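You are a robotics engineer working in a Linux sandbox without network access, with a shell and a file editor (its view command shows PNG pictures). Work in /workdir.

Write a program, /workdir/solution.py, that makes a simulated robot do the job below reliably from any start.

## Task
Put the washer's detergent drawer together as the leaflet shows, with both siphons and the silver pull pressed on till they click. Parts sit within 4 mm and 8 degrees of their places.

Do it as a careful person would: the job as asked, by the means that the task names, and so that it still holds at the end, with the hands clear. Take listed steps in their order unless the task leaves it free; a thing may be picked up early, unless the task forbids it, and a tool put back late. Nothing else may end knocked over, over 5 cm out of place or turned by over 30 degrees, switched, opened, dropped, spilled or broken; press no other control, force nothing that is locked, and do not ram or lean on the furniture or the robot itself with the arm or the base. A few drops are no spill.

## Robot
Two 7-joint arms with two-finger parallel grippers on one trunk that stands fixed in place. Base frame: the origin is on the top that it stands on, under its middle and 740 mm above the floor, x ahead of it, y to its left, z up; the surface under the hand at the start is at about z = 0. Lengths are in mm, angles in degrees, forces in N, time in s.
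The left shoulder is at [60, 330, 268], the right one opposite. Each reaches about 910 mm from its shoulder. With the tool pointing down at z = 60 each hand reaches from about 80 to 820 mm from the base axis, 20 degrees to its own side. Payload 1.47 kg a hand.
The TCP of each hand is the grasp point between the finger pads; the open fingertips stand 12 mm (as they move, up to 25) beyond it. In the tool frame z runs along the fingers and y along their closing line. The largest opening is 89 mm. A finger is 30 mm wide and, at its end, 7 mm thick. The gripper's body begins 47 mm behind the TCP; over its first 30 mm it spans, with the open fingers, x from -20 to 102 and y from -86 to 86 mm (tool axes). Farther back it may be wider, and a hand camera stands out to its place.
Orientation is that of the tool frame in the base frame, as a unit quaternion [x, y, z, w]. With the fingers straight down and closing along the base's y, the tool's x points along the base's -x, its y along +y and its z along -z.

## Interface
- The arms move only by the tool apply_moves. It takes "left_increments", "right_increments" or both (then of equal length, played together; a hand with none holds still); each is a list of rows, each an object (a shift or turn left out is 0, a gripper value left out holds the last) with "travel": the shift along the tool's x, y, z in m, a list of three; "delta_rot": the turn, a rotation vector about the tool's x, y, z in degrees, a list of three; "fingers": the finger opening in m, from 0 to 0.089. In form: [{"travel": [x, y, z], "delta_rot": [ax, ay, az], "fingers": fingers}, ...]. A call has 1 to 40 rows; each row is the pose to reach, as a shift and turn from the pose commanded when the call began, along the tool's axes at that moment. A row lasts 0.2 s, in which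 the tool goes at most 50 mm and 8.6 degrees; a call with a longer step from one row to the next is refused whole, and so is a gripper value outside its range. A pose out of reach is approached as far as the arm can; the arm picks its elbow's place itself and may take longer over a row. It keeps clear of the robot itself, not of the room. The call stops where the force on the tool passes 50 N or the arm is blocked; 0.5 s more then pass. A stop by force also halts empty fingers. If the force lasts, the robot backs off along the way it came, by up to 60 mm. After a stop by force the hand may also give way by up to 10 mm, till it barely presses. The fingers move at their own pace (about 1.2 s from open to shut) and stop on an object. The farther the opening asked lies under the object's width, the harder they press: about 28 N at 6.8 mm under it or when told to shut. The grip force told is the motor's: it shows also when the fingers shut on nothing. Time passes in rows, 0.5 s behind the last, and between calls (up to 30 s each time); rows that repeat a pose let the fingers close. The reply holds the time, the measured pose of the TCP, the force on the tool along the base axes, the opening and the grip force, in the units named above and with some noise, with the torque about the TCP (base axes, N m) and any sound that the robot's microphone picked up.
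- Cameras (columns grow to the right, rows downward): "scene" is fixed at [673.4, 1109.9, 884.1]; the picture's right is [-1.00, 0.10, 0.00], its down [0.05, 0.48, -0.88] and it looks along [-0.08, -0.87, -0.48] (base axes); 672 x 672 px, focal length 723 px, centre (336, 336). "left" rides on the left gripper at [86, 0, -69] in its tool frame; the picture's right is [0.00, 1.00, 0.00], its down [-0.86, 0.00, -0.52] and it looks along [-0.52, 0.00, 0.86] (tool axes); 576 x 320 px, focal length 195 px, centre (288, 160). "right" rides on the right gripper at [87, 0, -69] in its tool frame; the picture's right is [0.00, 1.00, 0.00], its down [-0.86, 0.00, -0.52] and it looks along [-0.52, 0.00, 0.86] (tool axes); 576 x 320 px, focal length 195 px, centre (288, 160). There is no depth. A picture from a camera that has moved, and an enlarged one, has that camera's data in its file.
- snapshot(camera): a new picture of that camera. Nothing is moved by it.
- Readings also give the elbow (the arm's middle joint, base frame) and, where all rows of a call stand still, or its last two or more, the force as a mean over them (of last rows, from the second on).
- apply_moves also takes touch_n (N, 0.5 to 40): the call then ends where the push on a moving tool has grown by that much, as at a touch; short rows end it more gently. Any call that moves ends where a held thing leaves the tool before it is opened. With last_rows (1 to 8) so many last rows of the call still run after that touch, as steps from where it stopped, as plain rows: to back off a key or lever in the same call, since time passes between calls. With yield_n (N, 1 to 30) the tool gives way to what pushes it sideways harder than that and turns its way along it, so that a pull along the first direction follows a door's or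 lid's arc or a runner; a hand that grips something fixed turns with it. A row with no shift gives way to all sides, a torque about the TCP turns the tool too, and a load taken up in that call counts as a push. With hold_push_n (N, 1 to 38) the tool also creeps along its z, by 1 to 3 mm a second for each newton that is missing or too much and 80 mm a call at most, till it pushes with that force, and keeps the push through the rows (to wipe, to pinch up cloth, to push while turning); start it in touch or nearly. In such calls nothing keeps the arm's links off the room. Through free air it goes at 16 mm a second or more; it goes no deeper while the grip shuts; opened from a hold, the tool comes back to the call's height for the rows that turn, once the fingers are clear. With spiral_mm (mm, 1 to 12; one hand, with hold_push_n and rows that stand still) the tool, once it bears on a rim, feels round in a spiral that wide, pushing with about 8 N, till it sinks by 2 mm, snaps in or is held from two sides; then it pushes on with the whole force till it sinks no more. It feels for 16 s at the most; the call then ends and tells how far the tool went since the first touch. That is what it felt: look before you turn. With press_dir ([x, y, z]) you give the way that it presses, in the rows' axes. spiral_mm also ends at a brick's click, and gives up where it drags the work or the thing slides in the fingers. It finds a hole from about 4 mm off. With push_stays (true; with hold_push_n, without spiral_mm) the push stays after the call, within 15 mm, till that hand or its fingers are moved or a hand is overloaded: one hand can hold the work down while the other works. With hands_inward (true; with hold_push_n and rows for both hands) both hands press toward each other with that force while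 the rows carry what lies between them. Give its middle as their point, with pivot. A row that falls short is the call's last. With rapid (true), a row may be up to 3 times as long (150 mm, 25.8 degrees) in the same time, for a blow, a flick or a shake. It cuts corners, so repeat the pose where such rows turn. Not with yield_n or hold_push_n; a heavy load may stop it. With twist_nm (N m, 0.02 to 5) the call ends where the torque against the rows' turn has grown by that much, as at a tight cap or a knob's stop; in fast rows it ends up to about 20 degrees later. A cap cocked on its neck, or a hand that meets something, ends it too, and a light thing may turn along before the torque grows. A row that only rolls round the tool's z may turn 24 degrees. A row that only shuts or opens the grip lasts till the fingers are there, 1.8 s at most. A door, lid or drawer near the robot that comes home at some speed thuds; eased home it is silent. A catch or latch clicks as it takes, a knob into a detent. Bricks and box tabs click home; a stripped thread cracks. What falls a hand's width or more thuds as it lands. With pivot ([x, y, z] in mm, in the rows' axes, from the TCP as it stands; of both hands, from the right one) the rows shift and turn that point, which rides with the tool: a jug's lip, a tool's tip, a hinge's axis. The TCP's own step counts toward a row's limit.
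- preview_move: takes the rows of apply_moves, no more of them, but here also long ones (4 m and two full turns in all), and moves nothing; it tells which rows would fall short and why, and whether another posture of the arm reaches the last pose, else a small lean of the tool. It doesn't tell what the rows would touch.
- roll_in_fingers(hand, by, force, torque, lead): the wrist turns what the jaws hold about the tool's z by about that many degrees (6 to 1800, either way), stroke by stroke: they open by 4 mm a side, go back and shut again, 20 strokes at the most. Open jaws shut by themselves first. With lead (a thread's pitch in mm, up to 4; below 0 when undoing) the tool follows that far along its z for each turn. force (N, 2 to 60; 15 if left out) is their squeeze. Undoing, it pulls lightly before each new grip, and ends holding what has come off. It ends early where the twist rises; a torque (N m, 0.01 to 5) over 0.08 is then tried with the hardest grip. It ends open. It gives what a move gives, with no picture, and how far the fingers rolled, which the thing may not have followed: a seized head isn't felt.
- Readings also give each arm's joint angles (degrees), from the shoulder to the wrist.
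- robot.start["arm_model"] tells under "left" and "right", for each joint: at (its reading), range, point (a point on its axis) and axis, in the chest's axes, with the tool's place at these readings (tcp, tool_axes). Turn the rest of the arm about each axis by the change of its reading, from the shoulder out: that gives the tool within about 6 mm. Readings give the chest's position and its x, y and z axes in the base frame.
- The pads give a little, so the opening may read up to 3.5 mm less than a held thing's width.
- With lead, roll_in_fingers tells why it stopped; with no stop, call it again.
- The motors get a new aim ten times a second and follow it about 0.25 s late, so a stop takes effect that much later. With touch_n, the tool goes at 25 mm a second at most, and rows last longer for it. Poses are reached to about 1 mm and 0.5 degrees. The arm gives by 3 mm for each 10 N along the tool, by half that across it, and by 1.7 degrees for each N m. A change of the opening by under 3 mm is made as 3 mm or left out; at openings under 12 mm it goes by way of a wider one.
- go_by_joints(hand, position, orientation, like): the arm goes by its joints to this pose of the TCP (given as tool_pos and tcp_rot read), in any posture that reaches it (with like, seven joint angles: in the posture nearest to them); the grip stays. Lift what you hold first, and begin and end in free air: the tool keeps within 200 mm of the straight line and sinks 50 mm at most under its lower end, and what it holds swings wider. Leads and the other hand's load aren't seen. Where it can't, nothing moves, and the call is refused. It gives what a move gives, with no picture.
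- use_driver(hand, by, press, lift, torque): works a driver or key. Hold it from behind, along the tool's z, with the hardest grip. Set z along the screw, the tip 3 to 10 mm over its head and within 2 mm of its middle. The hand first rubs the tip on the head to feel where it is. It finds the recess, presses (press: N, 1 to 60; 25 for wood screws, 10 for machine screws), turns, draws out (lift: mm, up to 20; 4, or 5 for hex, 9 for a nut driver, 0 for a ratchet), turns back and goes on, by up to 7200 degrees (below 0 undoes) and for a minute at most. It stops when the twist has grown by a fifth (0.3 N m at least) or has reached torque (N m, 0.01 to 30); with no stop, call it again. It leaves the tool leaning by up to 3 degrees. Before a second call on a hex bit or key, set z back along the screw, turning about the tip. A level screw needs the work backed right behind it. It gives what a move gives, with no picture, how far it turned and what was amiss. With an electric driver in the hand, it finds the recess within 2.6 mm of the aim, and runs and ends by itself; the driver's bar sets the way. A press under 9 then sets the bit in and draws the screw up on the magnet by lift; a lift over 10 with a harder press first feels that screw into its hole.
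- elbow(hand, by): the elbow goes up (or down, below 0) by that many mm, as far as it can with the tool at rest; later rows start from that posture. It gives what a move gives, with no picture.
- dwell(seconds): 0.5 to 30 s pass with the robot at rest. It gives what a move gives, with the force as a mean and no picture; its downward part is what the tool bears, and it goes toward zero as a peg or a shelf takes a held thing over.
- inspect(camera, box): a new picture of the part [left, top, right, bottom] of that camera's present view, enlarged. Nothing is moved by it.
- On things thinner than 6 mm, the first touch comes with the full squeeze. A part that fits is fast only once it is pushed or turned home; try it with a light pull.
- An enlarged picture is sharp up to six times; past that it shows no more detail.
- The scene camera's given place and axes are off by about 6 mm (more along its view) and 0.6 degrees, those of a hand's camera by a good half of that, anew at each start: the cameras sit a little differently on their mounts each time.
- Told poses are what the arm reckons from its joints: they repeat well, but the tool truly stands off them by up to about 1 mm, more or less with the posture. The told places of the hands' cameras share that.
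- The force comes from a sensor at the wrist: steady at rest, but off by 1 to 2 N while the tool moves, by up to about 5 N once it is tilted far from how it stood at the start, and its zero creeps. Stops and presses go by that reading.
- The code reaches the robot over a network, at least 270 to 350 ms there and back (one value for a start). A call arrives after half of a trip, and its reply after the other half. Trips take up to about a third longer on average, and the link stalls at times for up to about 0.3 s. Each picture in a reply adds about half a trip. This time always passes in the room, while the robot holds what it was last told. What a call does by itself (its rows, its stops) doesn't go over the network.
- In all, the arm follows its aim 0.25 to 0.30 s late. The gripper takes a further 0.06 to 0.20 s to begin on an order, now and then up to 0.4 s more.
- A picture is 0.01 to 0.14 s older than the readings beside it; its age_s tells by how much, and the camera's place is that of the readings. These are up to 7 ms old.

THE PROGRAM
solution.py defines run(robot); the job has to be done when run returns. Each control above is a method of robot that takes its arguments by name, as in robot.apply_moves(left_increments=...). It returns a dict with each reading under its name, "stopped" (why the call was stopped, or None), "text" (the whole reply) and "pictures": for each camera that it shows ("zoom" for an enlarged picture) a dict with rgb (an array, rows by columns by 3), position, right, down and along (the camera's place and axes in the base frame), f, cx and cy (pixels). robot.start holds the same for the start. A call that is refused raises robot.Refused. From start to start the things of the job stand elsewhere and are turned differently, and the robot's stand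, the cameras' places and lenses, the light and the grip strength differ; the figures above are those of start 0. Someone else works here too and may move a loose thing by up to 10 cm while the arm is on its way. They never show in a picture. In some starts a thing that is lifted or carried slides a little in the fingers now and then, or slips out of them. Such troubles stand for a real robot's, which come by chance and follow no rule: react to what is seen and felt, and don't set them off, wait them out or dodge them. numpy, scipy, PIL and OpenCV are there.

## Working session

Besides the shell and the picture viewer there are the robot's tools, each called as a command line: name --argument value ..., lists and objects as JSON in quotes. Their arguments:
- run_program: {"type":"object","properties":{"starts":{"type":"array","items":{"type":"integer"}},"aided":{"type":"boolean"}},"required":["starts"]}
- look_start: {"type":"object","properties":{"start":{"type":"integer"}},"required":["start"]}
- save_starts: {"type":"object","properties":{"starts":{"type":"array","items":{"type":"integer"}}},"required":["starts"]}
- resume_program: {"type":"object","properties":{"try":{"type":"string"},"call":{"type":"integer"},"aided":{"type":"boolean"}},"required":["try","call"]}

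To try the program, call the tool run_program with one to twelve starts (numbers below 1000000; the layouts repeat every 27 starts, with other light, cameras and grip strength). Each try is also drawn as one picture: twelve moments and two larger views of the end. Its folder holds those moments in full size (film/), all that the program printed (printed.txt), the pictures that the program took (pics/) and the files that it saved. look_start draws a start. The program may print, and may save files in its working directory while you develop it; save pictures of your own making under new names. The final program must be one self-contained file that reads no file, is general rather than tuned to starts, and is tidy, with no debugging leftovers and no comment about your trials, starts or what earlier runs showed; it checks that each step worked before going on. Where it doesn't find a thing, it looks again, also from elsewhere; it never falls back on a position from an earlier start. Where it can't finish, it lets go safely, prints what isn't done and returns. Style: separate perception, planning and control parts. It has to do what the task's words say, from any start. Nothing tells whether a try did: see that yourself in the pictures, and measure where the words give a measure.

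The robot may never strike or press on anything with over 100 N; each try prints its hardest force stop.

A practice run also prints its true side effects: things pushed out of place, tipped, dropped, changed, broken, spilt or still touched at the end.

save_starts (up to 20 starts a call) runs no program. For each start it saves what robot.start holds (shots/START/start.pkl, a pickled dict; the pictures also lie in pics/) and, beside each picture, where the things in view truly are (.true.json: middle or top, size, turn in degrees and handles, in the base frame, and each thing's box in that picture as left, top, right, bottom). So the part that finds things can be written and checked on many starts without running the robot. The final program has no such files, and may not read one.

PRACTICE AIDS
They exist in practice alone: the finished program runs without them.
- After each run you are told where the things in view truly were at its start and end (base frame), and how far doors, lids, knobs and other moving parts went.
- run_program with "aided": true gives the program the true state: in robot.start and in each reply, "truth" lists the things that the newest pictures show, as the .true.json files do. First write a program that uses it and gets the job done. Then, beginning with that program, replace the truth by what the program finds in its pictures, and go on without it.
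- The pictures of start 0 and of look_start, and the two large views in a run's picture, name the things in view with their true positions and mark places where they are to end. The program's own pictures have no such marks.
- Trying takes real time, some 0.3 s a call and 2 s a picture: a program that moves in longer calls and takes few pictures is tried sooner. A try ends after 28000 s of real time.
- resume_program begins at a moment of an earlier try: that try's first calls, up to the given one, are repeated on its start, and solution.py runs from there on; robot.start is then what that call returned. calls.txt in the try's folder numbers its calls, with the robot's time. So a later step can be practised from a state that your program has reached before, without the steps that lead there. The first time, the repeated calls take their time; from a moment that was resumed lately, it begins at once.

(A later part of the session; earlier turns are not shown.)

```bash
cd /workdir && cat src/grasp.py src/hand.py
```

```text
REGRIP = 8.0  # what setting a part down on the way costs, against steep tools, tight berths and strained postures


@dataclass
class Grip:
    """A way to hold a part: the tool's pose in the part's frame, and the part's width between the pads."""
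    hold: np.ndarray
    width: float
    cost: float = 0.0
    skims: bool = False  # the part is so flat that the fingertips have to feel for what it lies on
    mishaps: int = 0


@dataclass
class Goal:
    """A pose for a part, and the heights over it from which the part may be let go."""
    pose: np.ndarray
    cost: float = 0.0
    drops: tuple = (0,)
    is_seat: bool = False


@dataclass
class Berth:
    """Where the tool stands to take a part, to let it go or to push it."""
    tool: np.ndarray
    opening: float
    cost: float
    goal: Goal = None
    drop: float = 0.0
    posture: np.ndarray = None


@dataclass
class Transfer:
    reach: Reach
    grip: Grip
    taking: Berth
    leaving: Berth
    cost: float


def cheapest(options):
    return min(filter(None, options), key=lambda option: option.cost, default=None)


def lean(grip, at):
    """How far the tool leans when it holds a part that is in this pose."""
    return angle(at[:3, :3] @ grip.hold[:3, 2], -Z)


def finger_axes(part, pinch):
    """The tool's axes, in the part's frame, for each way to come at a pinch from above; and how awkward that way is."""
    up = part.pose[2, :3]
    spins = np.degrees(np.arctan2(-up[0], up[1])) + np.arange(0, 180, 15) if part.twins > 2 and not pinch.axis[2] else [0]
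    for spin, flip in itertools.product(spins, SIDES):
        closing = flip * turn(Z, spin) @ pinch.axis
        slope = abs(up @ closing)
        for roll in np.arange(-180, 180, 7.5) if slope < (0.3 if part.twins > 2 else 0.75) else ():
            ahead = turn(closing, roll) @ (-Y if pinch.axis[2] else -Z)
            if (tilt := angle(ahead, -up)) < 63:
                yield np.c_[cross(closing, ahead), closing, ahead], (tilt / 35) ** 2 + 6 * slope


def grips(part):
    """The ways to take hold of a part as it lies; those like ways that were tried before cost more."""
    up, found = part.pose[2, :3], []
    for pinch in part.pinches:
        tip, height = fingertip(pinch.width), up @ pinch.spot - (part.shape.skin @ up).min()
        for axes, cost in finger_axes(part, pinch):
            tool = part.pose @ pose(pinch.spot - tip * axes[:, 2], axes)
            cost += pinch.cost + 3 * sum(np.max(gap(tool, earlier)) < 25 for earlier in part.tried)
            for depth, aside in itertools.product(pinch.depths, (0, -6, 6, -11, 11)):
                overlap = 0.6 * (max(pinch.depths) - depth) + (aside / 8) ** 2
                found.append(Grip(pose(pinch.spot + axes @ (aside, 0, depth - tip), axes), pinch.width, cost + overlap))
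            if height < 8 and abs(up @ axes[:, 1]) < 0.15:
                corner = np.clip(-100 * up @ axes[:, 0], -15, 15), 0, tip
                hold = pose(pinch.spot + (4 - height) * up - axes @ corner, axes)
                found.append(Grip(hold, pinch.width, cost + 2, skims=True))
    return found


def roomiest(terrain, tool, width, fouls=lambda opening: False):
    """The berth with the opening that leaves the fingers most room, or None if they would touch something."""
    options = []
    for play in (8, 5, 3):
        opening = round(np.clip(width + 2 * play, 14, FULL_OPENING))
        room = min(play, terrain.leeway(apply(tool, np.vstack([hand_skin(opening), hand_skin(round(width), True)]))))
        if room and not fouls(opening):
            options.append(Berth(tool, opening, 6 / room))
            if room == play:
                break
    return cheapest(options)


def reachable(reach, berth):
    """The berth with the arm's posture, if the arm gets there straight down from above."""
    posture, cost = reach.posture(berth.tool)
    if posture is None or reach.posture(shifted(berth.tool, 80 * Z), posture)[1] > 2.5:
        return None
    return replace(berth, posture=posture, cost=berth.cost + cost)


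def plan_taking(reach, part, grip):
    def nearest(points):
        points = apply(grip.hold, points)
        return part.shape.distance(points[np.linalg.norm(points - part.shape.middle, axis=1) < part.shape.radius + 9]).min()

    berth = roomiest(reach.terrain, part.pose @ grip.hold, grip.width, lambda opening: nearest(hand_skin(opening)) < 1.5)
    return berth and nearest(hand_skin(round(grip.width + 3), True)) > 0.8 and reachable(reach, berth)


def plan_leaving(reach, grip, goals):
    """The best berth from which a part that is held in this grip comes to one of the goals."""
    lowest = apply(goals[0].pose @ grip.hold, hand_skin(round(grip.width)))[:, 2].min() if goals else 0
    berths = []
    for goal in goals[:300]:
        options = []
        for drop in (d for d in goal.drops if d + lowest > 1):
            if berth := roomiest(reach.terrain, shifted(goal.pose, drop * Z) @ grip.hold, grip.width):
                options.append(replace(berth, goal=goal, drop=drop, cost=berth.cost + goal.cost + drop / 6))
                if berth.cost <= 2:
                    break
        berths += [cheapest(options)] if options else []
        if len(berths) > 40:
            break
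    within_reach = filter(None, (reachable(reach, berth) for berth in sorted(berths, key=lambda b: b.cost)))
    return cheapest(itertools.islice(within_reach, 8))


def passable(part, transfer):
    """Whether the arm finds a way to the part, and on from there with it."""
    reach, grip, taking, leaving = transfer.reach, transfer.grip, transfer.taking, transfer.leaving
    loaded = np.vstack([hand_skin(round(grip.width)), apply(inverse(grip.hold), part.shape.skin)])
    return (reach.route(taking.tool, taking.posture, hand_skin(taking.opening))
            and reach.route(leaving.tool, leaving.posture, loaded, (taking.tool, taking.posture)))


def plan_transfer(reach, part, goals, steepness):
    """The best way to take a part to one of the goals; a tool that leans there by `steepness` costs one unit."""
    def least(grip):
        grazing = _ramp(unit(goals[0].pose[:3, :3] @ apply(grip.hold, CAMERA[:3, 3]))[2], 0.65, 0.3)
        return grip.cost + (lean(grip, goals[0].pose) / steepness) ** 2 + 2 * grazing

    found, tried = [], collections.Counter()
    for grip in sorted((g for g in grips(part) if lean(g, goals[0].pose) < 70), key=least) if goals else ():
        kind = grip.hold[:3, :3].round(2).tobytes(), grip.width
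        if found and (least(grip) + 2 > cheapest(found).cost or tried.total() > 30):
            break
        if tried[kind] < 3 and (taking := plan_taking(reach, part, grip)):
            tried[kind] += 1
            if leaving := plan_leaving(reach, grip, goals):
                found.append(Transfer(reach, grip, taking, leaving, least(grip) + taking.cost + leaving.cost))
    return next((t for t in sorted(found, key=lambda t: t.cost)[:4] if passable(part, t)), None)


def seats(part):
    """The goals at which a part is fitted."""
    drops = tuple(range(0, max(int(part.lead_in) - 9, 1), 4))
    return [Goal(part.base.pose @ pose(part.seat, turn(Z, 360 * k / part.twins)), 0, drops, True) for k in range(part.twins)]


def free_spots(terrain, part, rest, boards):
    """Goals at which a part lies on a board in a given way, those with most room around them first."""
    goals, shape = [], part.shape
    ring = 50 * unit([v for v in itertools.product((-1, 0, 1), (-1, 0, 1), (0,))])
    for yaw in range(0, 360, 30):
        rot = turn(Z, yaw) @ rest
        body = (shape.skin[::3] - shape.middle) @ rot.T
        lift = -((shape.skin - shape.middle) @ rot[2]).min()
        for board, x, y in itertools.product(boards, range(-75, 76, 25), range(-100, 101, 25)):
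            middle = np.r_[apply(board.pose, (x, y, 0))[:2], BOARD_TOP + lift]
            if terrain.height(middle + 1.2 * body).min() > BOARD_TOP - 1 > terrain.height(middle + body, 12).max() - 2:
                crowding = np.abs(terrain.height(middle + ring, 26) - BOARD_TOP).mean() / 10
                way = np.linalg.norm(middle - part.pose[:3, 3])
                goals.append(Goal(pose(middle - rot @ shape.middle, rot), crowding + np.hypot(x, y) / 100 + way / 150, (0, 3)))
    return sorted(goals, key=lambda goal: goal.cost)


def plan_setting_down(reach, part, grip, boards):
    """A berth from which a held part comes to lie on a board, in the way that leans the tool least."""
    rests = [rest @ turn(Z, 360 * k / part.twins) for rest in part.rests for k in range(part.twins)]
    for rest in sorted((r for r in rests if lean(grip, pose(rot=r)) < 70), key=lambda r: lean(grip, pose(rot=r)))[:3]:
        if berth := plan_leaving(reach, grip, free_spots(reach.terrain, part, rest, boards)):
            return berth
    return None


def plan_for_either(reaches, part, goals, steepness):
    """The best transfer; the second arm is considered where the first has no easy one."""
    best = plan_transfer(reaches[0], part, goals, steepness)
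    if best and best.cost - best.leaving.goal.cost < 6:
        return best
    second = plan_transfer(reaches[1], part, goals, steepness)
    return cheapest([best, second and replace(second, cost=second.cost + 2)])


def plan_uprighting(reaches, part, boards):
    """A transfer to the part's seat, or to stand it on a board where that would take too steep a tool."""
    direct = plan_for_either(reaches, part, seats(part), 30 if part.twins > 2 or part.pose[2, 2] < 0.5 else 15)
    if (direct and direct.cost < REGRIP + 5) or part.pose[2, 2] > 0.9 or part.ribbed:
        return direct
    spots = [replace(goal, cost=goal.cost + REGRIP) for goal in free_spots(reaches[0].terrain, part, np.eye(3), boards)]
    return cheapest([direct, plan_for_either(reaches, part, spots, 30)])


def plan_step(reaches, part, boards):
    """The next transfer of a part; one that lies awkwardly is first laid where, and so that, it can be taken up well."""
    best, resting = plan_uprighting(reaches, part, boards), part.eased(part.pose)
    turned = [rest @ turn(Z, spin) for rest in part.rests[1:] for spin in (0, 180)[:part.twins]
              if rest[2, 2] > resting[2, 2] + 0.3]
    for rot in (resting, *turned):
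        if best and best.cost < 3 * REGRIP + 4:
            break
        spots, tried = free_spots(reaches[0].terrain, part, rot, boards), []
        for goal in spots if plan_for_either(reaches, part, spots, 30) else ():
            if len(tried) < 16 and all(distance > 90 or by > 40 for distance, by in (gap(goal.pose, t) for t in tried)):
                tried.append(goal.pose)
                now = plan_for_either(reaches, part, [goal], 30)
                if then := now and plan_uprighting(reaches, replace(part, pose=goal.pose), boards):
                    best = cheapest([best, replace(now, cost=now.cost + then.cost + REGRIP)])
                    if then.cost < 2 * REGRIP + 4:
                        return best
    return best


def plan_poke(reach, tip, headings, path=(np.zeros(3),)):
    """The best berth for shut fingers that point down at a spot and go on by each of the path's shifts."""
    berths = []
    for heading in headings:
        tool = pose(tip + fingertip(0) * Z, tool_down(heading))
        room = min(reach.terrain.leeway(apply(shifted(tool, by), hand_skin(0))) for by in path)
        berths.append(room and reachable(reach, Berth(tool, 0, 6 / room)))
    return cheapest(berths)


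def plan_toppling(reach, pull):
    """A berth and a level push from there that tip the pull, which leans on its lip, over its front leg."""
    ahead, leg = unit(pull.pose[:3, 1] * (1, 1, 0)), apply(pull.pose, (0, -10.8, 0))
    push = 30 * ahead
    return plan_poke(reach, leg + 26 * Z - 28 * ahead, yaw_of(pull.pose) + np.array([0, 180]), (0 * push, push / 2, push)), push


# ======================================================================================================================
# Control
# ======================================================================================================================
class Setback(Exception):
    """A step didn't work out."""


class Hand:
    """One arm with its gripper and camera."""

    def __init__(self, robot, name):
        self.robot, self.name = robot, name
        self.arm = Arm(robot.start["arm_model"][name], np.array(robot.start["chest position"]))
        self.mount, self.white = np.eye(4), np.float32([0.02, -0.07])
        self.part = self.grip = None
        self.snaps = 0
        self._note(robot.start)
        self.home = self.joints
        self.lens = View(robot.start["pictures"][name], self)

    def _note(self, reply):
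        self.tool = pose(reply[f"{self.name}_tool_pos"], Rotation.from_quat(reply[f"{self.name}_tcp_rot"]).as_matrix())
        self.joints = np.array(reply[f"{self.name}_joint angles"])
        self.width = reply[f"{self.name}_width"]
        self.force = np.array(reply[f"{self.name}_wrist_force"])
        self.snaps += any(sound in str(reply.get("heard")) for sound in ("snap", "click"))
        if self.part:
            self.part.pose = self.tool @ inverse(self.grip.hold)
        return reply

    def bear(self, part, grip):
        """Notes what the fingers hold, and how."""
        self.part, self.grip = part, grip
        part.held, part.pose = True, self.tool @ inverse(grip.hold)

    def forget_load(self):
        if self.part:
            self.part.held, self.part, self.grip = False, None, None

    def pinches(self, width):
        """Whether the shut fingers stand as far apart as something of this width keeps them."""
        return max(width - 4.5, 1.2) < self.width < width + 1.5

    def skin(self, opening=None):
        """Points on the hand and its load, in the tool frame; of empty fingers also at another opening."""
        if self.part:
            return np.vstack([hand_skin(round(self.width)), apply(inverse(self.grip.hold), self.part.shape.skin)])
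        return np.vstack([hand_skin(round(width)) for width in {self.width, opening or self.width}])

    def picture(self, target=None, radius=None):
        """A picture of all that the camera sees, or one enlarged to a radius around a target."""
        lens = self.lens
        if target is not None:
            target = apply(lens.tool @ inverse(self.tool), target)
            half = np.clip(radius / lens.grain(target) / lens.size[1], 1 / 12, 1 / 2) * lens.size
            middle = np.clip(lens.project(target), half, lens.size - half)
        if target is None or half[1] > 0.45 * lens.size[1]:
            reply = self.robot.snapshot(camera=self.name)
        else:
            reply = self.robot.inspect(camera=self.name, box=np.r_[middle - half, middle + half].round().astype(int).tolist())
        return View(next(iter(reply["pictures"].values())), self)

    def run(self, twists, opening=None, **options):
        """Plays rows, each a shift and turn from the present pose, along the base's axes."""
        rows = []
        for twist in twists:
            travel, spin = np.reshape(twist, (2, 3)) @ self.tool[:3, :3]
            rows.append({"travel": (travel / 1000).tolist(), "delta_rot": spin.tolist()})
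            if opening is not None:
                rows[-1]["fingers"] = float(np.clip(opening, 0, FULL_OPENING)) / 1000
        return self._note(self.robot.apply_moves(**{f"{self.name}_increments": rows}, **options))

    def slide(self, goal, step=20.0, **options):
        """Goes to a pose in a straight line, by rows of about this length; tells why it was stopped, if it was."""
        twist = twist_between(self.tool, goal)
        count = int(np.clip(np.ceil(max(np.linalg.norm(twist[:3]) / step, np.linalg.norm(twist[3:]) / 5)), 1, 40))
        return self.run([twist * (k + 1) / count for k in range(count)], **options)["stopped"]

    def rise(self, by, step=15.0, **options):
        return self.slide(shifted(self.tool, by * Z), step, **options)

    def settle(self, goal, spots, tolerance):
        """Comes down on a pose till the spots that ride with the tool are right; tiny moves alone would stick."""
        for _ in range(6):
            miss = apply(goal, spots) - apply(self.tool, spots)
            if np.abs(miss * (1, 1, 0.3)).max() < tolerance:
                break
            twist = twist_between(self.tool, goal)
            if np.linalg.norm(twist[:3]) > 25 or np.linalg.norm(twist[3:]) > 6:
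                reason = self.slide(shifted(goal, 8 * Z), 5, touch_n=6)
            else:
                reason = self.run([twist + np.r_[0, 0, height, 0, 0, 0] for height in (8, 8, 5, 2, 0)])["stopped"]
            if reason:
                raise Setback(f"the approach was {reason}")
        log("settled", _, np.abs(miss).max(axis=0))  # dev

    def set_fingers(self, opening):
        self.run([np.zeros(6)] * 2, opening)

    def swing(self, posture, splits=3):
        """Goes to a posture by the joints; a leg of the way that is refused is made in halves."""
        for stop in self.arm.stops(self.joints, posture):
            tool = self.arm.forward(stop)[0]
            try:
                reply = self.robot.go_by_joints(hand=self.name, position=tool[:3, 3].tolist(), like=stop.tolist(),
                                                orientation=Rotation.from_matrix(tool[:3, :3]).as_quat().tolist())
            except self.robot.Refused as refusal:
                log("refused", refusal, self.joints, stop)  # dev
                if not splits:
                    raise Setback("the arm finds no way there") from refusal
                self.swing((self.joints + stop) / 2, splits - 1)
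                self.swing(stop, splits - 1)
                continue
            if self._note(reply)["stopped"]:
                raise Setback(f"the swing was {reply['stopped']}")
            if np.abs(self.joints - stop).max() > 15: log("off posture", self.joints, stop)  # dev


class Arms:
    """Moves the hands through free air, one at a time."""

    def __init__(self, robot, scene):
        self.scene = scene
        self.hands = Hand(robot, "left"), Hand(robot, "right")

    def other(self, hand):
        return self.hands[hand is self.hands[0]]

    def loaded(self):
        return next((hand for hand in self.hands if hand.part), None)

    def nearest(self, point):
        return min(self.hands, key=lambda hand: np.linalg.norm(hand.arm.shoulder - point))

    def reach(self, hand, *but):
        return Reach(hand, self.other(hand), Terrain(self.scene.known(*but)))

    def reaches(self, hand, *but):
        first = self.reach(hand, *but)
        return first, Reach(self.other(hand), hand, first.terrain)

    def clear_the_way(self):
        """Lifts both hands over everything and takes them to their sides, from where they overlook the table."""
        for hand in self.hands:
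            hand.rise(max(0, 350 - hand.tool[2, 3]), 40, opening=NARROW)
        for hand in self.hands:
            self.choose_home(hand)
        for hand in self.hands:
            hand.swing(hand.home)

    def choose_home(self, hand):
        """Finds where to park a hand: as far out as its shoulder is free to turn."""
        reach, side, options = self.reach(hand), np.sign(hand.arm.shoulder[1]), []
        for y in range(480, 200, -40):
            tool = pose((320, side * y, 360), tool_down(-side * 115))
            posture, cost = reach.posture(tool)
            if posture is not None:
                options.append((cost - y / 120 + 20 * (not reach.route(tool, posture, hand.skin())), posture))
        hand.home = min(options, key=lambda option: option[0], default=(0, hand.home))[1]

    def park(self, hand):
        if np.abs(hand.joints - hand.home).max() > 15:
            reach = self.reach(hand)
            if not reach.route(hand.arm.forward(hand.home)[0], hand.home, hand.skin()):
                self.choose_home(hand)
            self._travel(reach, hand.arm.forward(hand.home)[0], hand.home, hand.skin())

    def go_over(self, reach, tool, posture, opening=None):
        """Takes a hand over the things to a pose, or to above it; empty fingers take on the opening there."""
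        hand = reach.hand
        self.park(self.other(hand))
        self._travel(reach, tool, posture, hand.skin(opening))
        if opening is not None and not hand.part and abs(opening - hand.width) > 2:
            hand.set_fingers(opening)
        if hand.tool[2, 3] > tool[2, 3] + 110:
            hand.slide(shifted(tool, 90 * Z), 30)

    def go(self, reach, tool, posture, opening=None):
        self.go_over(reach, tool, posture, opening)
        if reach.hand.tool[2, 3] > tool[2, 3] + 3 and reach.hand.slide(tool, 5, touch_n=6):
            raise Setback("something is in the way")

    @staticmethod
    def _travel(reach, tool, posture, skin):
        hand = reach.hand
        for _ in range(4):
            route = reach.route(tool, posture, skin)
            if route and route[0][2, 3] < hand.tool[2, 3] + 3:
                for stop in route[1]:
                    hand.swing(stop)
                return
            if reason := hand.slide(shifted(route[0], Z) if route else shifted(hand.tool, 40 * Z), 20):
                raise Setback(f"the lift was {reason}")
        raise Setback("the arm finds no way there")
```

```bash
cd /workdir && cat src/look.py
```

```text
class Lookout:
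    """Takes the cameras where they show the things, and keeps the scene up to date."""

    def __init__(self, arms, scene):
        self.arms, self.scene = arms, scene

    def overview(self, aside=0):
        """Pictures of the whole table from high above."""
        views = []
        for hand, side in zip(self.arms.hands, (1, -1)):
            reach = self.arms.reach(hand)
            for x, y, z, pitch in ((430, 150, 480, -12), (620, 130, 450, -15), (630, 380, 440, -30)):
                tool = pose((x - aside, side * (y + aside), z), tool_down(180, pitch) @ CAMERA[:3, :3]) @ inverse(CAMERA)
                if self._go_to_any(reach, [(tool, reach.posture(tool)[0])]):
                    views.append(hand.picture())
        return views

    def _go_to_any(self, reach, stations):
        """Takes the hand to the first of the stations that it gets to."""
        for tool, posture in itertools.islice(stations, 3):
            if posture is not None and reach.route(tool, posture, reach.hand.skin(NARROW)):
                self.arms.go(reach, tool, posture, NARROW)
                return True
        return False

    def circle(self, hand, thing, distance, count, variety=-0.1):
        """Takes a hand round a thing, and yields at each place from which its camera shows it."""
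        reach, others, earlier = self.arms.reach(hand), self.scene.known(thing), []
        top = apply(thing.pose, thing.shape.skin)
        top = top[top[:, 2] >= np.median(top[:, 2])][::max(1, len(top) // 60)]

        def hiding(eye):
            hidden = [t.shape.pierced(apply(inverse(t.pose), eye), apply(inverse(t.pose), top + 2 * Z)) for t in others]
            return np.any(hidden, axis=0).mean() > 0.35

        for _ in range(count):
            if self._go_to_any(reach, plan_view(reach, thing.middle, distance, earlier, hand.skin(NARROW), hiding, variety)):
                earlier.append(hand.tool @ CAMERA)
                yield

    def around(self, thing, distance, count=3):
        """Wide pictures of a thing from several sides."""
        hand = self.arms.nearest(thing.middle)
        return [hand.picture() for _ in self.circle(hand, thing, distance, count)]

    def find(self, thing, views, centre=TABLE_MIDDLE, radius=550, enough=0.3):
        """Searches pictures for a thing and notes it if they bear it out well enough."""
        floors = (4, 40) if isinstance(thing, Part) and radius < 200 else (4,) if isinstance(thing, Part) else (0,)
        hints = [] if thing.pose is None else [thing.pose]
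        at, share = search(thing, views, centre, radius, self.scene.known(thing), floors, hints) if views else (None, 0)
        log("find", thing.name, radius, share, [round(r[0], 2) for r in DEBUG[:4]], truth(thing, at))  # dev
        if share > enough:
            self.scene.put(thing, at)
        return share

    def calibrate(self, hand):
        """Learns from the shell how the hand's camera sits and what white looks like in it."""
        shell = self.scene.shell
        for distance in (260, 290, 240):
            wide, close = [], []
            for _ in self.circle(hand, shell, distance, 4, 0.3):
                wide.append(hand.picture())
                if np.linalg.norm(wide[-1].camera[:3, 3] - shell.middle) > 300:
                    close.append(hand.picture(shell.middle, shell.shape.radius))
            at = fit(shell.shape, shell.pose, wide + close, (10, 10, 0.3, 0.1, 0.1, 3),
                     (6, 6, 4, 4, 2.5, 2.5, 1.5, 1, 0.7, 0.5, 0.4), hands=[hand])
            shares = [support(shell.shape, at, [view])[0] for view in wide]
            log("calibrate", hand.name, shares, twist_between(np.eye(4), hand.mount), truth(shell, at))  # dev
            if len(wide) > 2 and min(shares) > 0.45:
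                self.scene.put(shell, at)
                whites = [view.chroma()[view.silhouette(shell.shape.solids, at, 0) & view.clear] for view in wide]
                hand.white = np.median(np.vstack(whites), axis=0)
                return wide
            hand.mount = np.eye(4)
            self.find(shell, self.around(shell, 330, 2), shell.middle, 200)
        raise Setback(f"the {hand.name} camera doesn't show the shell well")

    def survey(self):
        """Finds everything on the table."""
        scene, overview = self.scene, self.overview()
        for thing in (*scene.boards, scene.shell, scene.leaflet):
            if self.find(thing, overview) < 0.35:
                overview += self.overview(70)
                if self.find(thing, overview) < 0.3:
                    raise Setback(f"the {thing.name} isn't to be seen")
        for hand in self.arms.hands:
            self.arms.choose_home(hand)
        views = []
        for hand in reversed(self.arms.hands):
            views += self.calibrate(hand)
            for board in scene.boards:
                if hand is self.arms.nearest(board.middle):
                    views += self.around(board, 270)
        self._tell_boards_apart(views)
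        self.find(scene.leaflet, overview, scene.leaflet.middle, 30)
        self.recheck(views, (*scene.boards, scene.leaflet))
        plainest_first = sorted(scene.parts, key=lambda part: (part.colour in COLOURLESS, part.colour != "white"))
        doubtful = [part for part in plainest_first
                    if self.find(part, views, part.board.middle, 240) < 0.5 and self.find(part, views, *self.workplace()) < 0.55]
        for part in doubtful:
            self.locate(part)

    def workplace(self):
        """The places around which a part is most likely to lie, and how far around them."""
        return [thing.middle for thing in (*self.scene.boards, self.scene.shell)], 280

    def _tell_boards_apart(self, views):
        boards, others = self.scene.boards, self.scene.known(*self.scene.boards)
        places = [board.middle for board in boards]
        ways = [[search(board, views, place, 40, others, (0,)) for board, place in zip(boards, order)]
                for order in (places, places[::-1])]
        log("boards", [[share for _, share in way] for way in ways])  # dev
        for board, (at, _) in zip(boards, max(ways, key=lambda way: sum(share for _, share in way))):
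            board.pose = at

    def locate(self, thing):
        """Looks closely at a thing; where it isn't, looks around that place and then farther and farther."""
        scene, loose, last, wide = self.scene, isinstance(thing, Part), thing.pose, []
        for attempt in range(4):
            if attempt == 1 and wide:
                self.find(thing, wide + self.around(thing, 280, 2), thing.middle, 170)
            elif attempt or last is None:
                views = [view for place in (*scene.boards, scene.shell) for view in self.around(place, 220 + 40 * attempt)]
                if loose and attempt < 3:
                    self.find(thing, views, *self.workplace())
                else:
                    self.find(thing, views + (self.overview() if attempt > 2 else []))
            if thing.pose is not None:
                hand = self.arms.nearest(thing.middle)
                if self.examine(hand, thing, attempt):
                    return [hand.picture(), self.arms.other(hand).picture()]
                scene.put(thing, last)
                wide = [hand.picture()]
        raise Setback(f"the {thing.name} isn't to be seen")

    def examine(self, hand, thing, failures):
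        """Whether enlarged pictures from three sides show a thing near where it is thought to be."""
        close = [hand.picture(thing.middle, thing.shape.radius + 24)
                 for _ in self.circle(hand, thing, max(190, 2.2 * thing.shape.radius), 3)]
        if not isinstance(thing, Part):
            return self.find(thing, close, thing.middle, 130) > 0.42
        if self.find(thing, close, thing.middle, 38) < (0.6 if failures == 0 or thing.colour == "dark" else 0.52):
            return False
        if thing.ribbed and thing.pose[2, 2] < 0.9:
            thing.pose = right_way_up(thing.shape, thing.pose, close)
        return True

    def recheck(self, views, things):
        """Follows those of the things that the pictures no longer show in their places."""
        for thing in things:
            share, count = support(thing.shape, thing.pose, views, self.scene.known(thing), 1.5)
            log("recheck" if count <= 40 or share >= 0.33 else "MOVED", thing.name, share, count, truth(thing, thing.pose))  # dev
            if count > 40 and share < 0.33:
                if isinstance(thing, Part):
                    self.find(thing, views, thing.middle, 130, 0.55)
                else:
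                    self.locate(thing)

    def glance(self, hand, thing, target, radius, play):
        """A thing's pose as one picture from where the hand is corrects it, or None if it isn't there."""
        at, share = refit(thing.shape, thing.pose, hand.picture(target, radius), play, self.scene.known(thing))
        log("glance", thing.name, share, twist_between(thing.pose, at), truth(thing, at))  # dev
        return at if share > 0.42 else None

    def follow(self, hand, base, target):
        """Corrects the pose of the shell, and of a base that is fitted to it, by one picture; tells if they are there."""
        shell, view = self.scene.shell, hand.picture(target, 105)
        steps = (shell, (3, 3, 0.4, 0.1, 0.1, 0.7), 6), (base, (1, 1, 0.4, 0.1, 0.1, 0.5), 2)
        for thing, play, reach in steps[:1 + (base is not shell)]:
            at, share = refit(thing.shape, thing.pose, view, play, self.scene.known(thing), reach=reach)
            log("follow", thing.name, share, twist_between(thing.pose, at), truth(thing, at))  # dev
            if share > 0.4:
                self.scene.put(thing, at)
        return share > 0.4

    def held(self, hand):
        """Where the tool is in the frame of the part that it holds."""
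        part, grip = hand.part, hand.grip
        hold, share = fit_held(part, hand.picture(part.middle, part.shape.radius + 4), grip.hold, self.scene.known())
        log("held", share, hand.width, twist_between(inverse(grip.hold) @ pose(part.shape.middle), inverse(hold) @ pose(part.shape.middle)), truth(part, hand.tool @ inverse(hold)))  # dev
        if not hand.pinches(grip.width):
            raise Setback("it is no longer in the fingers")
        distance, by = gap(hold, grip.hold)
        if share > 0.3 and (distance > 2 or by > 4):
            hand.bear(part, replace(grip, hold=hold))
        return hold if share > 0.3 else grip.hold
```

```bash
cd /workdir && cat src/job.py dev_tail.py
```

```text
class Job:
    """Fits the parts one after the other."""

    def __init__(self, robot):
        self.scene = Scene()
        self.arms = Arms(robot, self.scene)
        self.lookout = Lookout(self.arms, self.scene)

    def prepare(self):
        self.arms.clear_the_way()
        self.lookout.survey()

    def fit_part(self, part):
        """Looks how things stand with a part and does what that calls for, till it is fitted."""
        for _ in range(16):
            if part.fitted:
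                return
            try:
                if hand := self.arms.loaded():
                    hand.grip.mishaps += 1
                    self.deliver_anew(hand, give_up=hand.grip.mishaps > 2)
                else:
                    self.step(part)
            except Setback as setback:
                print(f"The {part.name}: {setback}.")
                self.back_off()
        if not part.fitted:
            raise Setback(f"the {part.name} won't go in")

    def step(self, part):
        scene, lookout = self.scene, self.lookout
        views = lookout.locate(part)
        lookout.recheck(views, [thing for thing in scene.known(part) if not getattr(thing, "fitted", False)])
        hand = views[0].hand
        if np.linalg.norm(part.middle - apply(part.base.pose, part.seat)) < 120 and part.misfit()[2] < 25:
            lookout.locate(scene.shell)
        if part.seated() and part.clicked == part.clicks:
            part.fitted = True
        elif part.engaged() and not part.stuck:
            self.press(part, hand)
        elif transfer := plan_step(self.arms.reaches(hand, part), part, scene.boards):
            log("plan", describe(transfer))  # dev
            self.take(part, transfer)
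            self.deliver(transfer.reach, transfer.leaving)
        else:
            self.topple(part, hand)

    def back_off(self):
        """Lifts the hands out from among the things; fingers that hold nothing are opened a little first."""
        for hand in self.arms.hands:
            if hand.part and not hand.pinches(hand.grip.width):
                hand.forget_load()
            lowest = apply(hand.tool, hand.skin())[:, 2].min()
            if lowest < TRAVEL_HEIGHT:
                hand.rise(TRAVEL_HEIGHT + 5 - lowest, 8)

    def take(self, part, transfer):
        """Closes the fingers on a part and lifts it."""
        reach, grip, berth = transfer.reach, transfer.grip, transfer.taking
        hand, closing, tip = reach.hand, berth.tool[:3, 1], [fingertip(grip.width) * Z]
        rise = apply(part.pose, part.shape.skin)[:, 2].max() + 10 - apply(berth.tool, hand_skin(berth.opening, True))[:, 2].min()
        above = rise * unit(Z - closing[2] * closing)
        self.arms.go(reach, shifted(berth.tool, above), berth.posture, berth.opening)
        at = self.lookout.glance(hand, part, part.middle, part.shape.radius + 8, (1.2, 1.2, 0.7, 0.7, 0.7, 1))
        if at is None:
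            raise Setback("it is no longer there")
        part.pose, goal = at, at @ grip.hold
        part.tried.append(goal)
        hand.settle(shifted(goal, above), tip, 0.8)
        hand.slide(goal, 3, touch_n=5)
        log("down", twist_between(hand.tool, goal))  # dev
        if gap(hand.tool, goal)[0] > 2.5:
            raise Setback("the fingers met something")
        if grip.skims and hand.rise(-10, 0.6, touch_n=2.5):
            hand.rise(fingertip(grip.width) - fingertip(berth.opening) + 1.5)
            log("skim", twist_between(hand.tool, goal), hand.force)  # dev
        slack = apply(inverse(goal), hand.tool[:3, 3]) * (1, 0, 1)
        hand.set_fingers(0)
        log("shut", hand.width, hand.force)  # dev
        if not hand.pinches(grip.width):
            hand.set_fingers(berth.opening)
            raise Setback("the fingers missed it")
        hand.bear(part, replace(grip, hold=grip.hold @ pose(slack)))
        part.clicked = part.stuck = False
        if reason := hand.rise(45, 8):
            raise Setback(f"the lift was {reason}")
        self.lookout.held(hand)

    def deliver(self, reach, berth):
        hand, part = reach.hand, reach.hand.part
        if not berth.goal.is_seat:
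            self.set_down(reach, berth)
            return
        snaps = hand.snaps
        self.insert(reach, berth)
        part.clicked = part.clicks and hand.snaps > snaps
        if part.clicks:
            self.press(part, hand)
        else:
            self.check(part, hand)

    def deliver_anew(self, hand, give_up):
        """Looks again for the seat of what the hand holds; where it can't be brought there, it is set down."""
        part = hand.part
        self.lookout.locate(self.scene.shell)
        self.lookout.held(hand)
        reach = self.arms.reach(hand)
        berth = not give_up and lean(hand.grip, part.base.pose) < 70 and plan_leaving(reach, hand.grip, seats(part))
        berth = berth or plan_setting_down(reach, part, hand.grip, self.scene.boards)
        if not berth:
            raise Setback("there is no place for it")
        self.deliver(reach, berth)

    def let_go(self, hand, opening):
        hand.forget_load()
        hand.set_fingers(opening)
        hand.rise(45, 8)

    def set_down(self, reach, berth):
        hand, part, goal = reach.hand, reach.hand.part, berth.goal.pose
        self.arms.go_over(reach, goal @ hand.grip.hold, berth.posture)
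        hold = self.lookout.held(hand)
        hand.settle(shifted(goal, 5 * Z) @ hold, apply(inverse(hold), [part.shape.middle]), 1.5)
        hand.slide(shifted(goal, -3 * Z) @ hold, 0.6, touch_n=2.5)
        log("set down", twist_between(hand.tool @ inverse(hold), goal), hand.force)  # dev
        self.let_go(hand, berth.opening)
        part.pose = goal

    def insert(self, reach, berth):
        """Lines a held part up over its seat by sight, lowers it in by touch and lets it go."""
        hand, part, base = reach.hand, reach.hand.part, reach.hand.part.base
        in_base = pose(part.seat, base.pose[:3, :3].T @ berth.goal.pose[:3, :3])
        foot = [(x, y, 0) for x, y in itertools.product(*zip(part.shape.low[:2], part.shape.high[:2]))]
        self.arms.go_over(reach, berth.goal.pose @ hand.grip.hold, berth.posture)
        for look in range(4):
            hold = self.lookout.held(hand)
            if not self.lookout.follow(hand, base, apply(base.pose, part.seat) + 30 * Z):
                raise Setback(f"the {base.name} has moved")
            seat = base.pose @ in_base
            aim = base.pose @ shifted(in_base, (part.lead_in + 3) * Z + np.multiply(part.stand_off, look == 0)) @ hold
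            miss = np.abs(apply(aim @ inverse(hold), foot) - apply(hand.tool @ inverse(hold), foot))[:, :2].max()
            hand.settle(aim, apply(inverse(hold), foot), 0.3 if look else 0.8)
            if look and miss < 1.5:
                break

        def height():
            return (hand.tool @ inverse(hold))[2, 3] - seat[2, 3]

        stopped = hand.rise(-9, 0.8, touch_n=3)
        log("lead", height(), bool(stopped), hand.force, twist_between(hand.tool @ inverse(hold), seat))  # dev
        if not stopped:
            stopped = hand.rise(berth.drop - 1 - height(), 1.2, touch_n=4)
            log("in", height(), bool(stopped), hand.force, twist_between(hand.tool @ inverse(hold), seat))  # dev
        entered = max(berth.drop + 3.5, part.guided)
        if height() > entered and part.clicks and hand.pinches(hand.grip.width):
            reply = hand.run([np.zeros(6)] * 2, hold_push_n=8, spiral_mm=3, press_dir=(-Z @ hand.tool[:3, :3]).tolist())
            log("SPIRAL", height(), reply["stopped"], twist_between(hand.tool @ inverse(hold), seat))  # dev
        if height() > entered or not hand.pinches(hand.grip.width):
            raise Setback("it doesn't find its way in")
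        self.let_go(hand, berth.opening)
        part.pose = shifted(seat, max(height() - 45 - berth.drop, 0) * Z)

    def press(self, part, hand):
        """Presses a part home with the shut fingertips, harder and harder till it clicks."""
        crown = part.crown or (0, 0, part.shape.high[2])
        seat = part.base.pose @ pose(part.seat, part.base.pose[:3, :3].T @ part.pose[:3, :3])
        way = apply(seat, crown) - apply(part.pose, crown)
        for reach in self.arms.reaches(hand, part):
            if berth := plan_poke(reach, apply(part.pose, crown), yaw_of(seat) + np.arange(0, 360, 45), (0 * Z, way[2] * Z)):
                break
        else:
            raise Setback("the fingers can't get at its top")
        hand, tip = reach.hand, [fingertip(0) * Z]
        self.arms.go(reach, shifted(berth.tool, 25 * Z), berth.posture, 0)
        at = self.lookout.glance(hand, part, part.middle, part.shape.radius + 10, (1, 1, 3, 1, 1, 1))
        if at is None:
            raise Setback("it isn't in its seat")
        berth.tool[:3, 3] += apply(at, crown) - apply(part.pose, crown)
        hand.settle(shifted(berth.tool, 10 * Z), tip, 0.8)

        def height():
            return apply(hand.tool, tip)[0, 2] - apply(seat, crown)[2]

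        snaps, rest = hand.snaps, hand.force
        hand.rise(-height() - 4, 1.2, touch_n=4)
        log("touch", height(), hand.force)  # dev
        limit = 42 if part.clicks and not part.clicked else 15
        for _ in range(12):
            missing = limit - (hand.force - rest)[2]
            if missing < 3 or hand.snaps > snaps or hand.rise(-min(2.5, missing / 5), 1.0):
                break
            log("press", height(), hand.force)  # dev
        part.clicked = part.clicks and (part.clicked or hand.snaps > snaps or (missing < 3 and height() < 2))
        part.stuck = not part.clicks and height() > 3.5
        hand.run([np.r_[0, 0, up, 0, 0, 0] for up in (4, 8, 14, 25, 40, 55)])
        part.pose = seat
        self.check(part, hand)

    def check(self, part, hand):
        """Notes the part as fitted if the pictures from where the hand is show it in its seat."""
        local = inverse(part.base.pose) @ part.pose
        if self.lookout.follow(hand, part.base, part.middle):
            part.pose = part.base.pose @ local
            at = self.lookout.glance(hand, part, part.middle, part.shape.radius + 10, (0.7, 0.7, 4, 1.5, 1.5, 1))
            if at is not None:
                part.pose = at
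                part.fitted = part.seated() and part.clicked == part.clicks
        log("CHECK", part.name, part.fitted, list(part.misfit()))  # dev

    def topple(self, part, hand):
        """Pushes the pull upright where it leans so that it can't be taken hold of."""
        for reach in self.arms.reaches(hand, part) if part is self.scene.parts[-1] and 0.5 < part.pose[2, 1] < 0.95 else ():
            berth, push = plan_toppling(reach, part)
            if berth:
                self.arms.go(reach, berth.tool, berth.posture, 0)
                reach.hand.slide(shifted(berth.tool, push), 2, touch_n=6)
                reach.hand.rise(50)
                return
        raise Setback("it can't be taken hold of")

    def inspect(self):
        """Looks at the drawer from several sides; a part that isn't seen in its seat no longer counts as fitted."""
        scene, shell = self.scene, self.scene.shell
        views = self.lookout.around(shell, 210, 4)
        if self.lookout.find(shell, views, shell.middle, 20) < 0.42:
            self.lookout.locate(shell)
            views = self.lookout.around(shell, 210, 4)
        for part in scene.parts:
            others = scene.known(part)
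            part.pose = fit(part.shape, part.pose, views, (2, 2, 3, 2, 2, 2), (3, 2, 1.4, 1, 0.7, 0.5), others)
            part.fitted = part.fitted and support(part.shape, part.pose, views, others)[0] > 0.4 and part.seated()
            log("FINAL", part.name, part.fitted, support(part.shape, part.pose, views, others)[0], list(part.misfit()))  # dev

    def withdraw(self):
        """Sets down what is still held and takes the hands clear."""
        for hand in self.arms.hands:
            with contextlib.suppress(Setback):
                if hand.part:
                    self.deliver_anew(hand, give_up=True)
            if hand.part:
                hand.rise(-apply(hand.tool, hand.skin())[:, 2].min(), 4, touch_n=3)
                self.let_go(hand, hand.width + 10)
            with contextlib.suppress(Setback):
                self.back_off()
                self.arms.park(hand)


def run(robot):
    job = Job(robot)
    parts = job.scene.parts
    try:
        job.prepare()
        for _ in range(3):
            for part in parts:
                job.fit_part(part)
            job.inspect()
            if all(part.fitted for part in parts):
                break
    except (Setback, robot.Refused) as trouble:
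        print(f"Stopped: {trouble}.")
    job.withdraw()
    missing = [part.name for part in parts if not part.fitted]
    print(f"Not fitted: {', '.join(missing)}." if missing else "The drawer is put together.")


# ---- development harness (never part of the final program)
import pickle, time, traceback, copy, os
np.set_printoptions(precision=2, suppress=True, linewidth=220)
DEV = dict(calls=0, truth={}, time=0, views=[], t0=time.time())
TN = {'shell': 'detergent drawer shell', 'leaflet': 'detergent drawer leaflet', 'front panel': 'drawer front panel', 'silver pull': 'silver drawer pull'}
def _fmt(a):
    if isinstance(a, (float, np.floating)): return f'{a:.2f}'
    if isinstance(a, list): return '[' + ' '.join(_fmt(x) for x in a) + ']'
    return ' '.join(str(a).split())
_print = print
def log(*a):
    with open('log.txt', 'a') as f: _print(f"[{DEV['calls']} v{len(DEV['views']) - 1} {DEV['time']:.0f}s]", *map(_fmt, a), file=f)
def print(*a):
    log('PRINT', *a); DEV['prints'] = DEV.get('prints', 0) + 1
    if DROPS and not any(w in str(a[0]) for w in ('LOST', 'TRUE', 'Traceback', 'Stopped', 'together')): return
    _print(f"[{DEV['calls']}]", *[str(x)[:600 if 'Traceback' not in str(x) else 3000][-700:] for x in a])
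def verdict():
    T = DEV['truth']; s = T.get('detergent drawer shell')
    if not s: return
    sc = Scene(); R = turn(Z, s['yaw']); sc.shell.pose = pose(s['centre'] - R @ sc.shell.shape.middle, R); out = []
    for p in sc.parts:
        p.pose = p.base.pose @ pose(p.seat); t = T.get(TN.get(p.name, p.name))
        if t:
            d = np.linalg.norm(p.middle - t['centre']); y = abs((t['yaw'] - s['yaw'] + 180 / p.twins) % (360 / p.twins) - 180 / p.twins) * (p.twins < 3)
            out.append((d, max(y, t['tilt']), p.name))
    print('TRUE worst', f"{max(out)[0]:.1f} mm {max(out)[2]}, {max(o[1] for o in out):.0f} deg; off:", [o[2] for o in out if o[0] > 3.5 or o[1] > 7], f'real {time.time() - DEV["t0"]:.0f}s')
def truth(t, at):
    tr = DEV['truth'].get(TN.get(t.name, t.name))
    if not tr or at is None: return ''
    d = apply(at, t.shape.middle) - tr['centre']
    return f"|T d={np.round(d, 1)} tilt {angle(at[:3, 2], Z):.0f}/{tr['tilt']:.0f} dyaw {(yaw_of(at) - tr['yaw'] + 180 / t.twins) % (360 / t.twins) - 180 / t.twins:.1f}"
def describe(tr):
    g, a, b = tr.grip, tr.taking, tr.leaving
    return (f"{tr.reach.hand.name} to {'seat' if b.goal.is_seat else b.goal.pose[:3, 3].round()} cost {tr.cost:.1f} grip {g.cost:.1f} w{g.width:.0f} pick tilt {angle(a.tool[:3, 2], -Z):.0f} camup {a.tool[2, 0] > 0} open {a.opening} c{a.cost:.1f}"
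            f" | place tilt {angle(b.tool[:3, 2], -Z):.0f} open {b.opening} drop {b.drop} c{b.cost:.1f}")
class Spy:
    def __init__(s, robot): s._r = robot; s.start = robot.start; s.Refused = robot.Refused; s._see(robot.start)
    def _see(s, r):
        DEV['time'] = r.get('time', DEV['time'])
        for t in r.get('truth') or []: 
            o = DEV['truth'].get(t['name']); DEV['truth'][t['name']] = t
            if o and ('leaflet' in t['name'] or 'board' in t['name'] or 'shell' in t['name']) and np.linalg.norm(np.subtract(o['centre'], t['centre'])) > 3.5: log('SHIFT', t['name'], o['centre'], t['centre'])
    def __getattr__(s, name):
        def call(**k):
            r = getattr(s._r, name)(**k); s._see(r); DEV['calls'] += 1
            if r.get('stopped') and ('touch_n' not in k or 'changed by as much' not in r['stopped']) and 'spiral_mm' not in k: log('STOPPED', name, r['stopped'])
            tr = DEV['truth'].get('detergent drawer leaflet')
            if tr and 'job' in DEV and 'left_joint angles' in r:
                lf = DEV['job'].scene.leaflet; R = turn(Z, tr['yaw']); inv = inverse(pose(tr['centre'] - R @ lf.shape.middle, R))
                for h in DEV['job'].arms.hands:
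                    q = np.array(r[h.name + '_joint angles']); d = lf.shape.distance(apply(inv, h.arm.housing(q))).min()
                    if d < DEV.get('near', 15) - 1: DEV['near'] = d; log('NEAR LEAFLET', name, h.name, d, q)
            for key in r:
                if ('sound' in key or 'heard' in key) and r[key]: log('SOUND', key, r[key])
            return r
        return call
_view_init = View.__init__
def _logged_init(s, picture, hand):
    _view_init(s, picture, hand)
    z = {k: v for k, v in picture.items() if k != 'rgb'}
    z.update(png=cv2.imencode('.png', picture['rgb'])[1], hand=hand.name, tool=hand.tool, width=hand.width, mount=hand.mount, white=hand.white, call=DEV['calls'], truth=dict(DEV['truth']),
             poses={t.name: t.pose for t in DEV['job'].scene.known()} if 'job' in DEV else {})
    s.index = len(DEV['views']); DEV['views'].append(z)
View.__init__ = _logged_init
def checkpoint(job, tag):
    state = dict(calls=DEV['calls'], things={t.name: (t.pose, getattr(t, 'fitted', False)) for t in job.scene.known()}, start=DEV['start'],
                 hands={h.name: (h.mount, h.white, h.home, h.tool, h.joints, h.width) for h in job.arms.hands})
    pickle.dump(state, open(f'state_{DEV["calls"]}.pkl', 'wb')); log('CHECKPOINT', tag, f'real {time.time() - DEV["t0"]:.0f}s')
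_job_init, _fit_part, _prepare, _run = Job.__init__, Job.fit_part, Job.prepare, run
def _init(s, robot): _job_init(s, robot); DEV['job'] = s
def _fit(s, part):
    if part.fitted: return
    if STOP_AT and STOP_AT in part.name: raise Setback('dev stop')
    if DROPS and part.name in DEV.setdefault('lost', []): return
    checkpoint(s, part.name)
    try: _fit_part(s, part)
    except Setback:
        if not DROPS: raise
        DEV['lost'].append(part.name); print('LOST', part.name, DEV['truth'].get(TN.get(part.name, part.name), {}).get('centre'))
        if s.arms.loaded(): s.withdraw()
def _resume(s):
    st = DEV['state']
    for t in (s.scene.leaflet, *s.scene.boards, s.scene.shell, *s.scene.parts):
        if t.name in st['things']: t.pose, t.fitted = st['things'][t.name]; t.clicked = t.fitted and t.clicks
    for h in s.arms.hands: h.mount, h.white, h.home, h.tool, h.joints, h.width = st['hands'][h.name]
    DEV['calls'] = st['calls']
Job.__init__, Job.fit_part = _init, _fit
_swing, _settle = Hand.swing, Hand.settle
def _due(h, *phases):
    if not DROPS or not h.part or h.part.name in DEV.setdefault('dropped', set()) or not any(d in h.part.name for d in DROPS.split(',')): return False
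    return DEV.setdefault('phase', {}).setdefault(h.part.name, DEV['rng'].choice(['lift', 'swing', 'swing', 'swing', 'over', 'near'])) in phases
def _drop(h):
    p = h.part; DEV['dropped'].add(p.name); h.set_fingers(h.width + 12); h.rise(20); h.set_fingers(0)
    log('DROP', p.name, DEV['phase'][p.name], apply(inverse(DEV['job'].scene.shell.pose), p.middle)); raise Setback('dev drop')
def _sw(h, posture, splits=3):
    if _due(h, 'lift'): _drop(h)
    if _due(h, 'swing'): _swing(h, h.joints + DEV['rng'].uniform(0.1, 0.95) * (posture - h.joints)); _drop(h)
    _swing(h, posture, splits)
def _se(h, *a):
    if _due(h, 'over'): _drop(h)
    _settle(h, *a)
    if _due(h, 'near'): _drop(h)
Hand.swing, Hand.settle = _sw, _se
def run(robot):
    DEV['rng'] = np.random.default_rng(int(abs(robot.start['left_tool_pos'][0]) * 10) + SEED)
    spy = Spy(robot)
    if RESUME:
        DEV['state'] = pickle.loads(__import__('base64').b64decode(RESUME)); spy.start = DEV['state']['start']; Job.prepare = _resume
    DEV['start'] = {k: v for k, v in spy.start.items() if k not in ('text', 'truth', 'pictures')}
    DEV['start']['pictures'] = {n: dict(p, rgb=np.zeros(p['rgb'].shape, bool)[..., :1].astype(np.uint8)) for n, p in spy.start['pictures'].items() if n != 'scene'}
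    try: _run(spy)
    except Exception: print(traceback.format_exc())
    verdict(); log('END', f'real {time.time() - DEV["t0"]:.0f}s')
    pickle.dump((DEV['views'], DEV['truth']), open('log.pkl', 'wb'))
```

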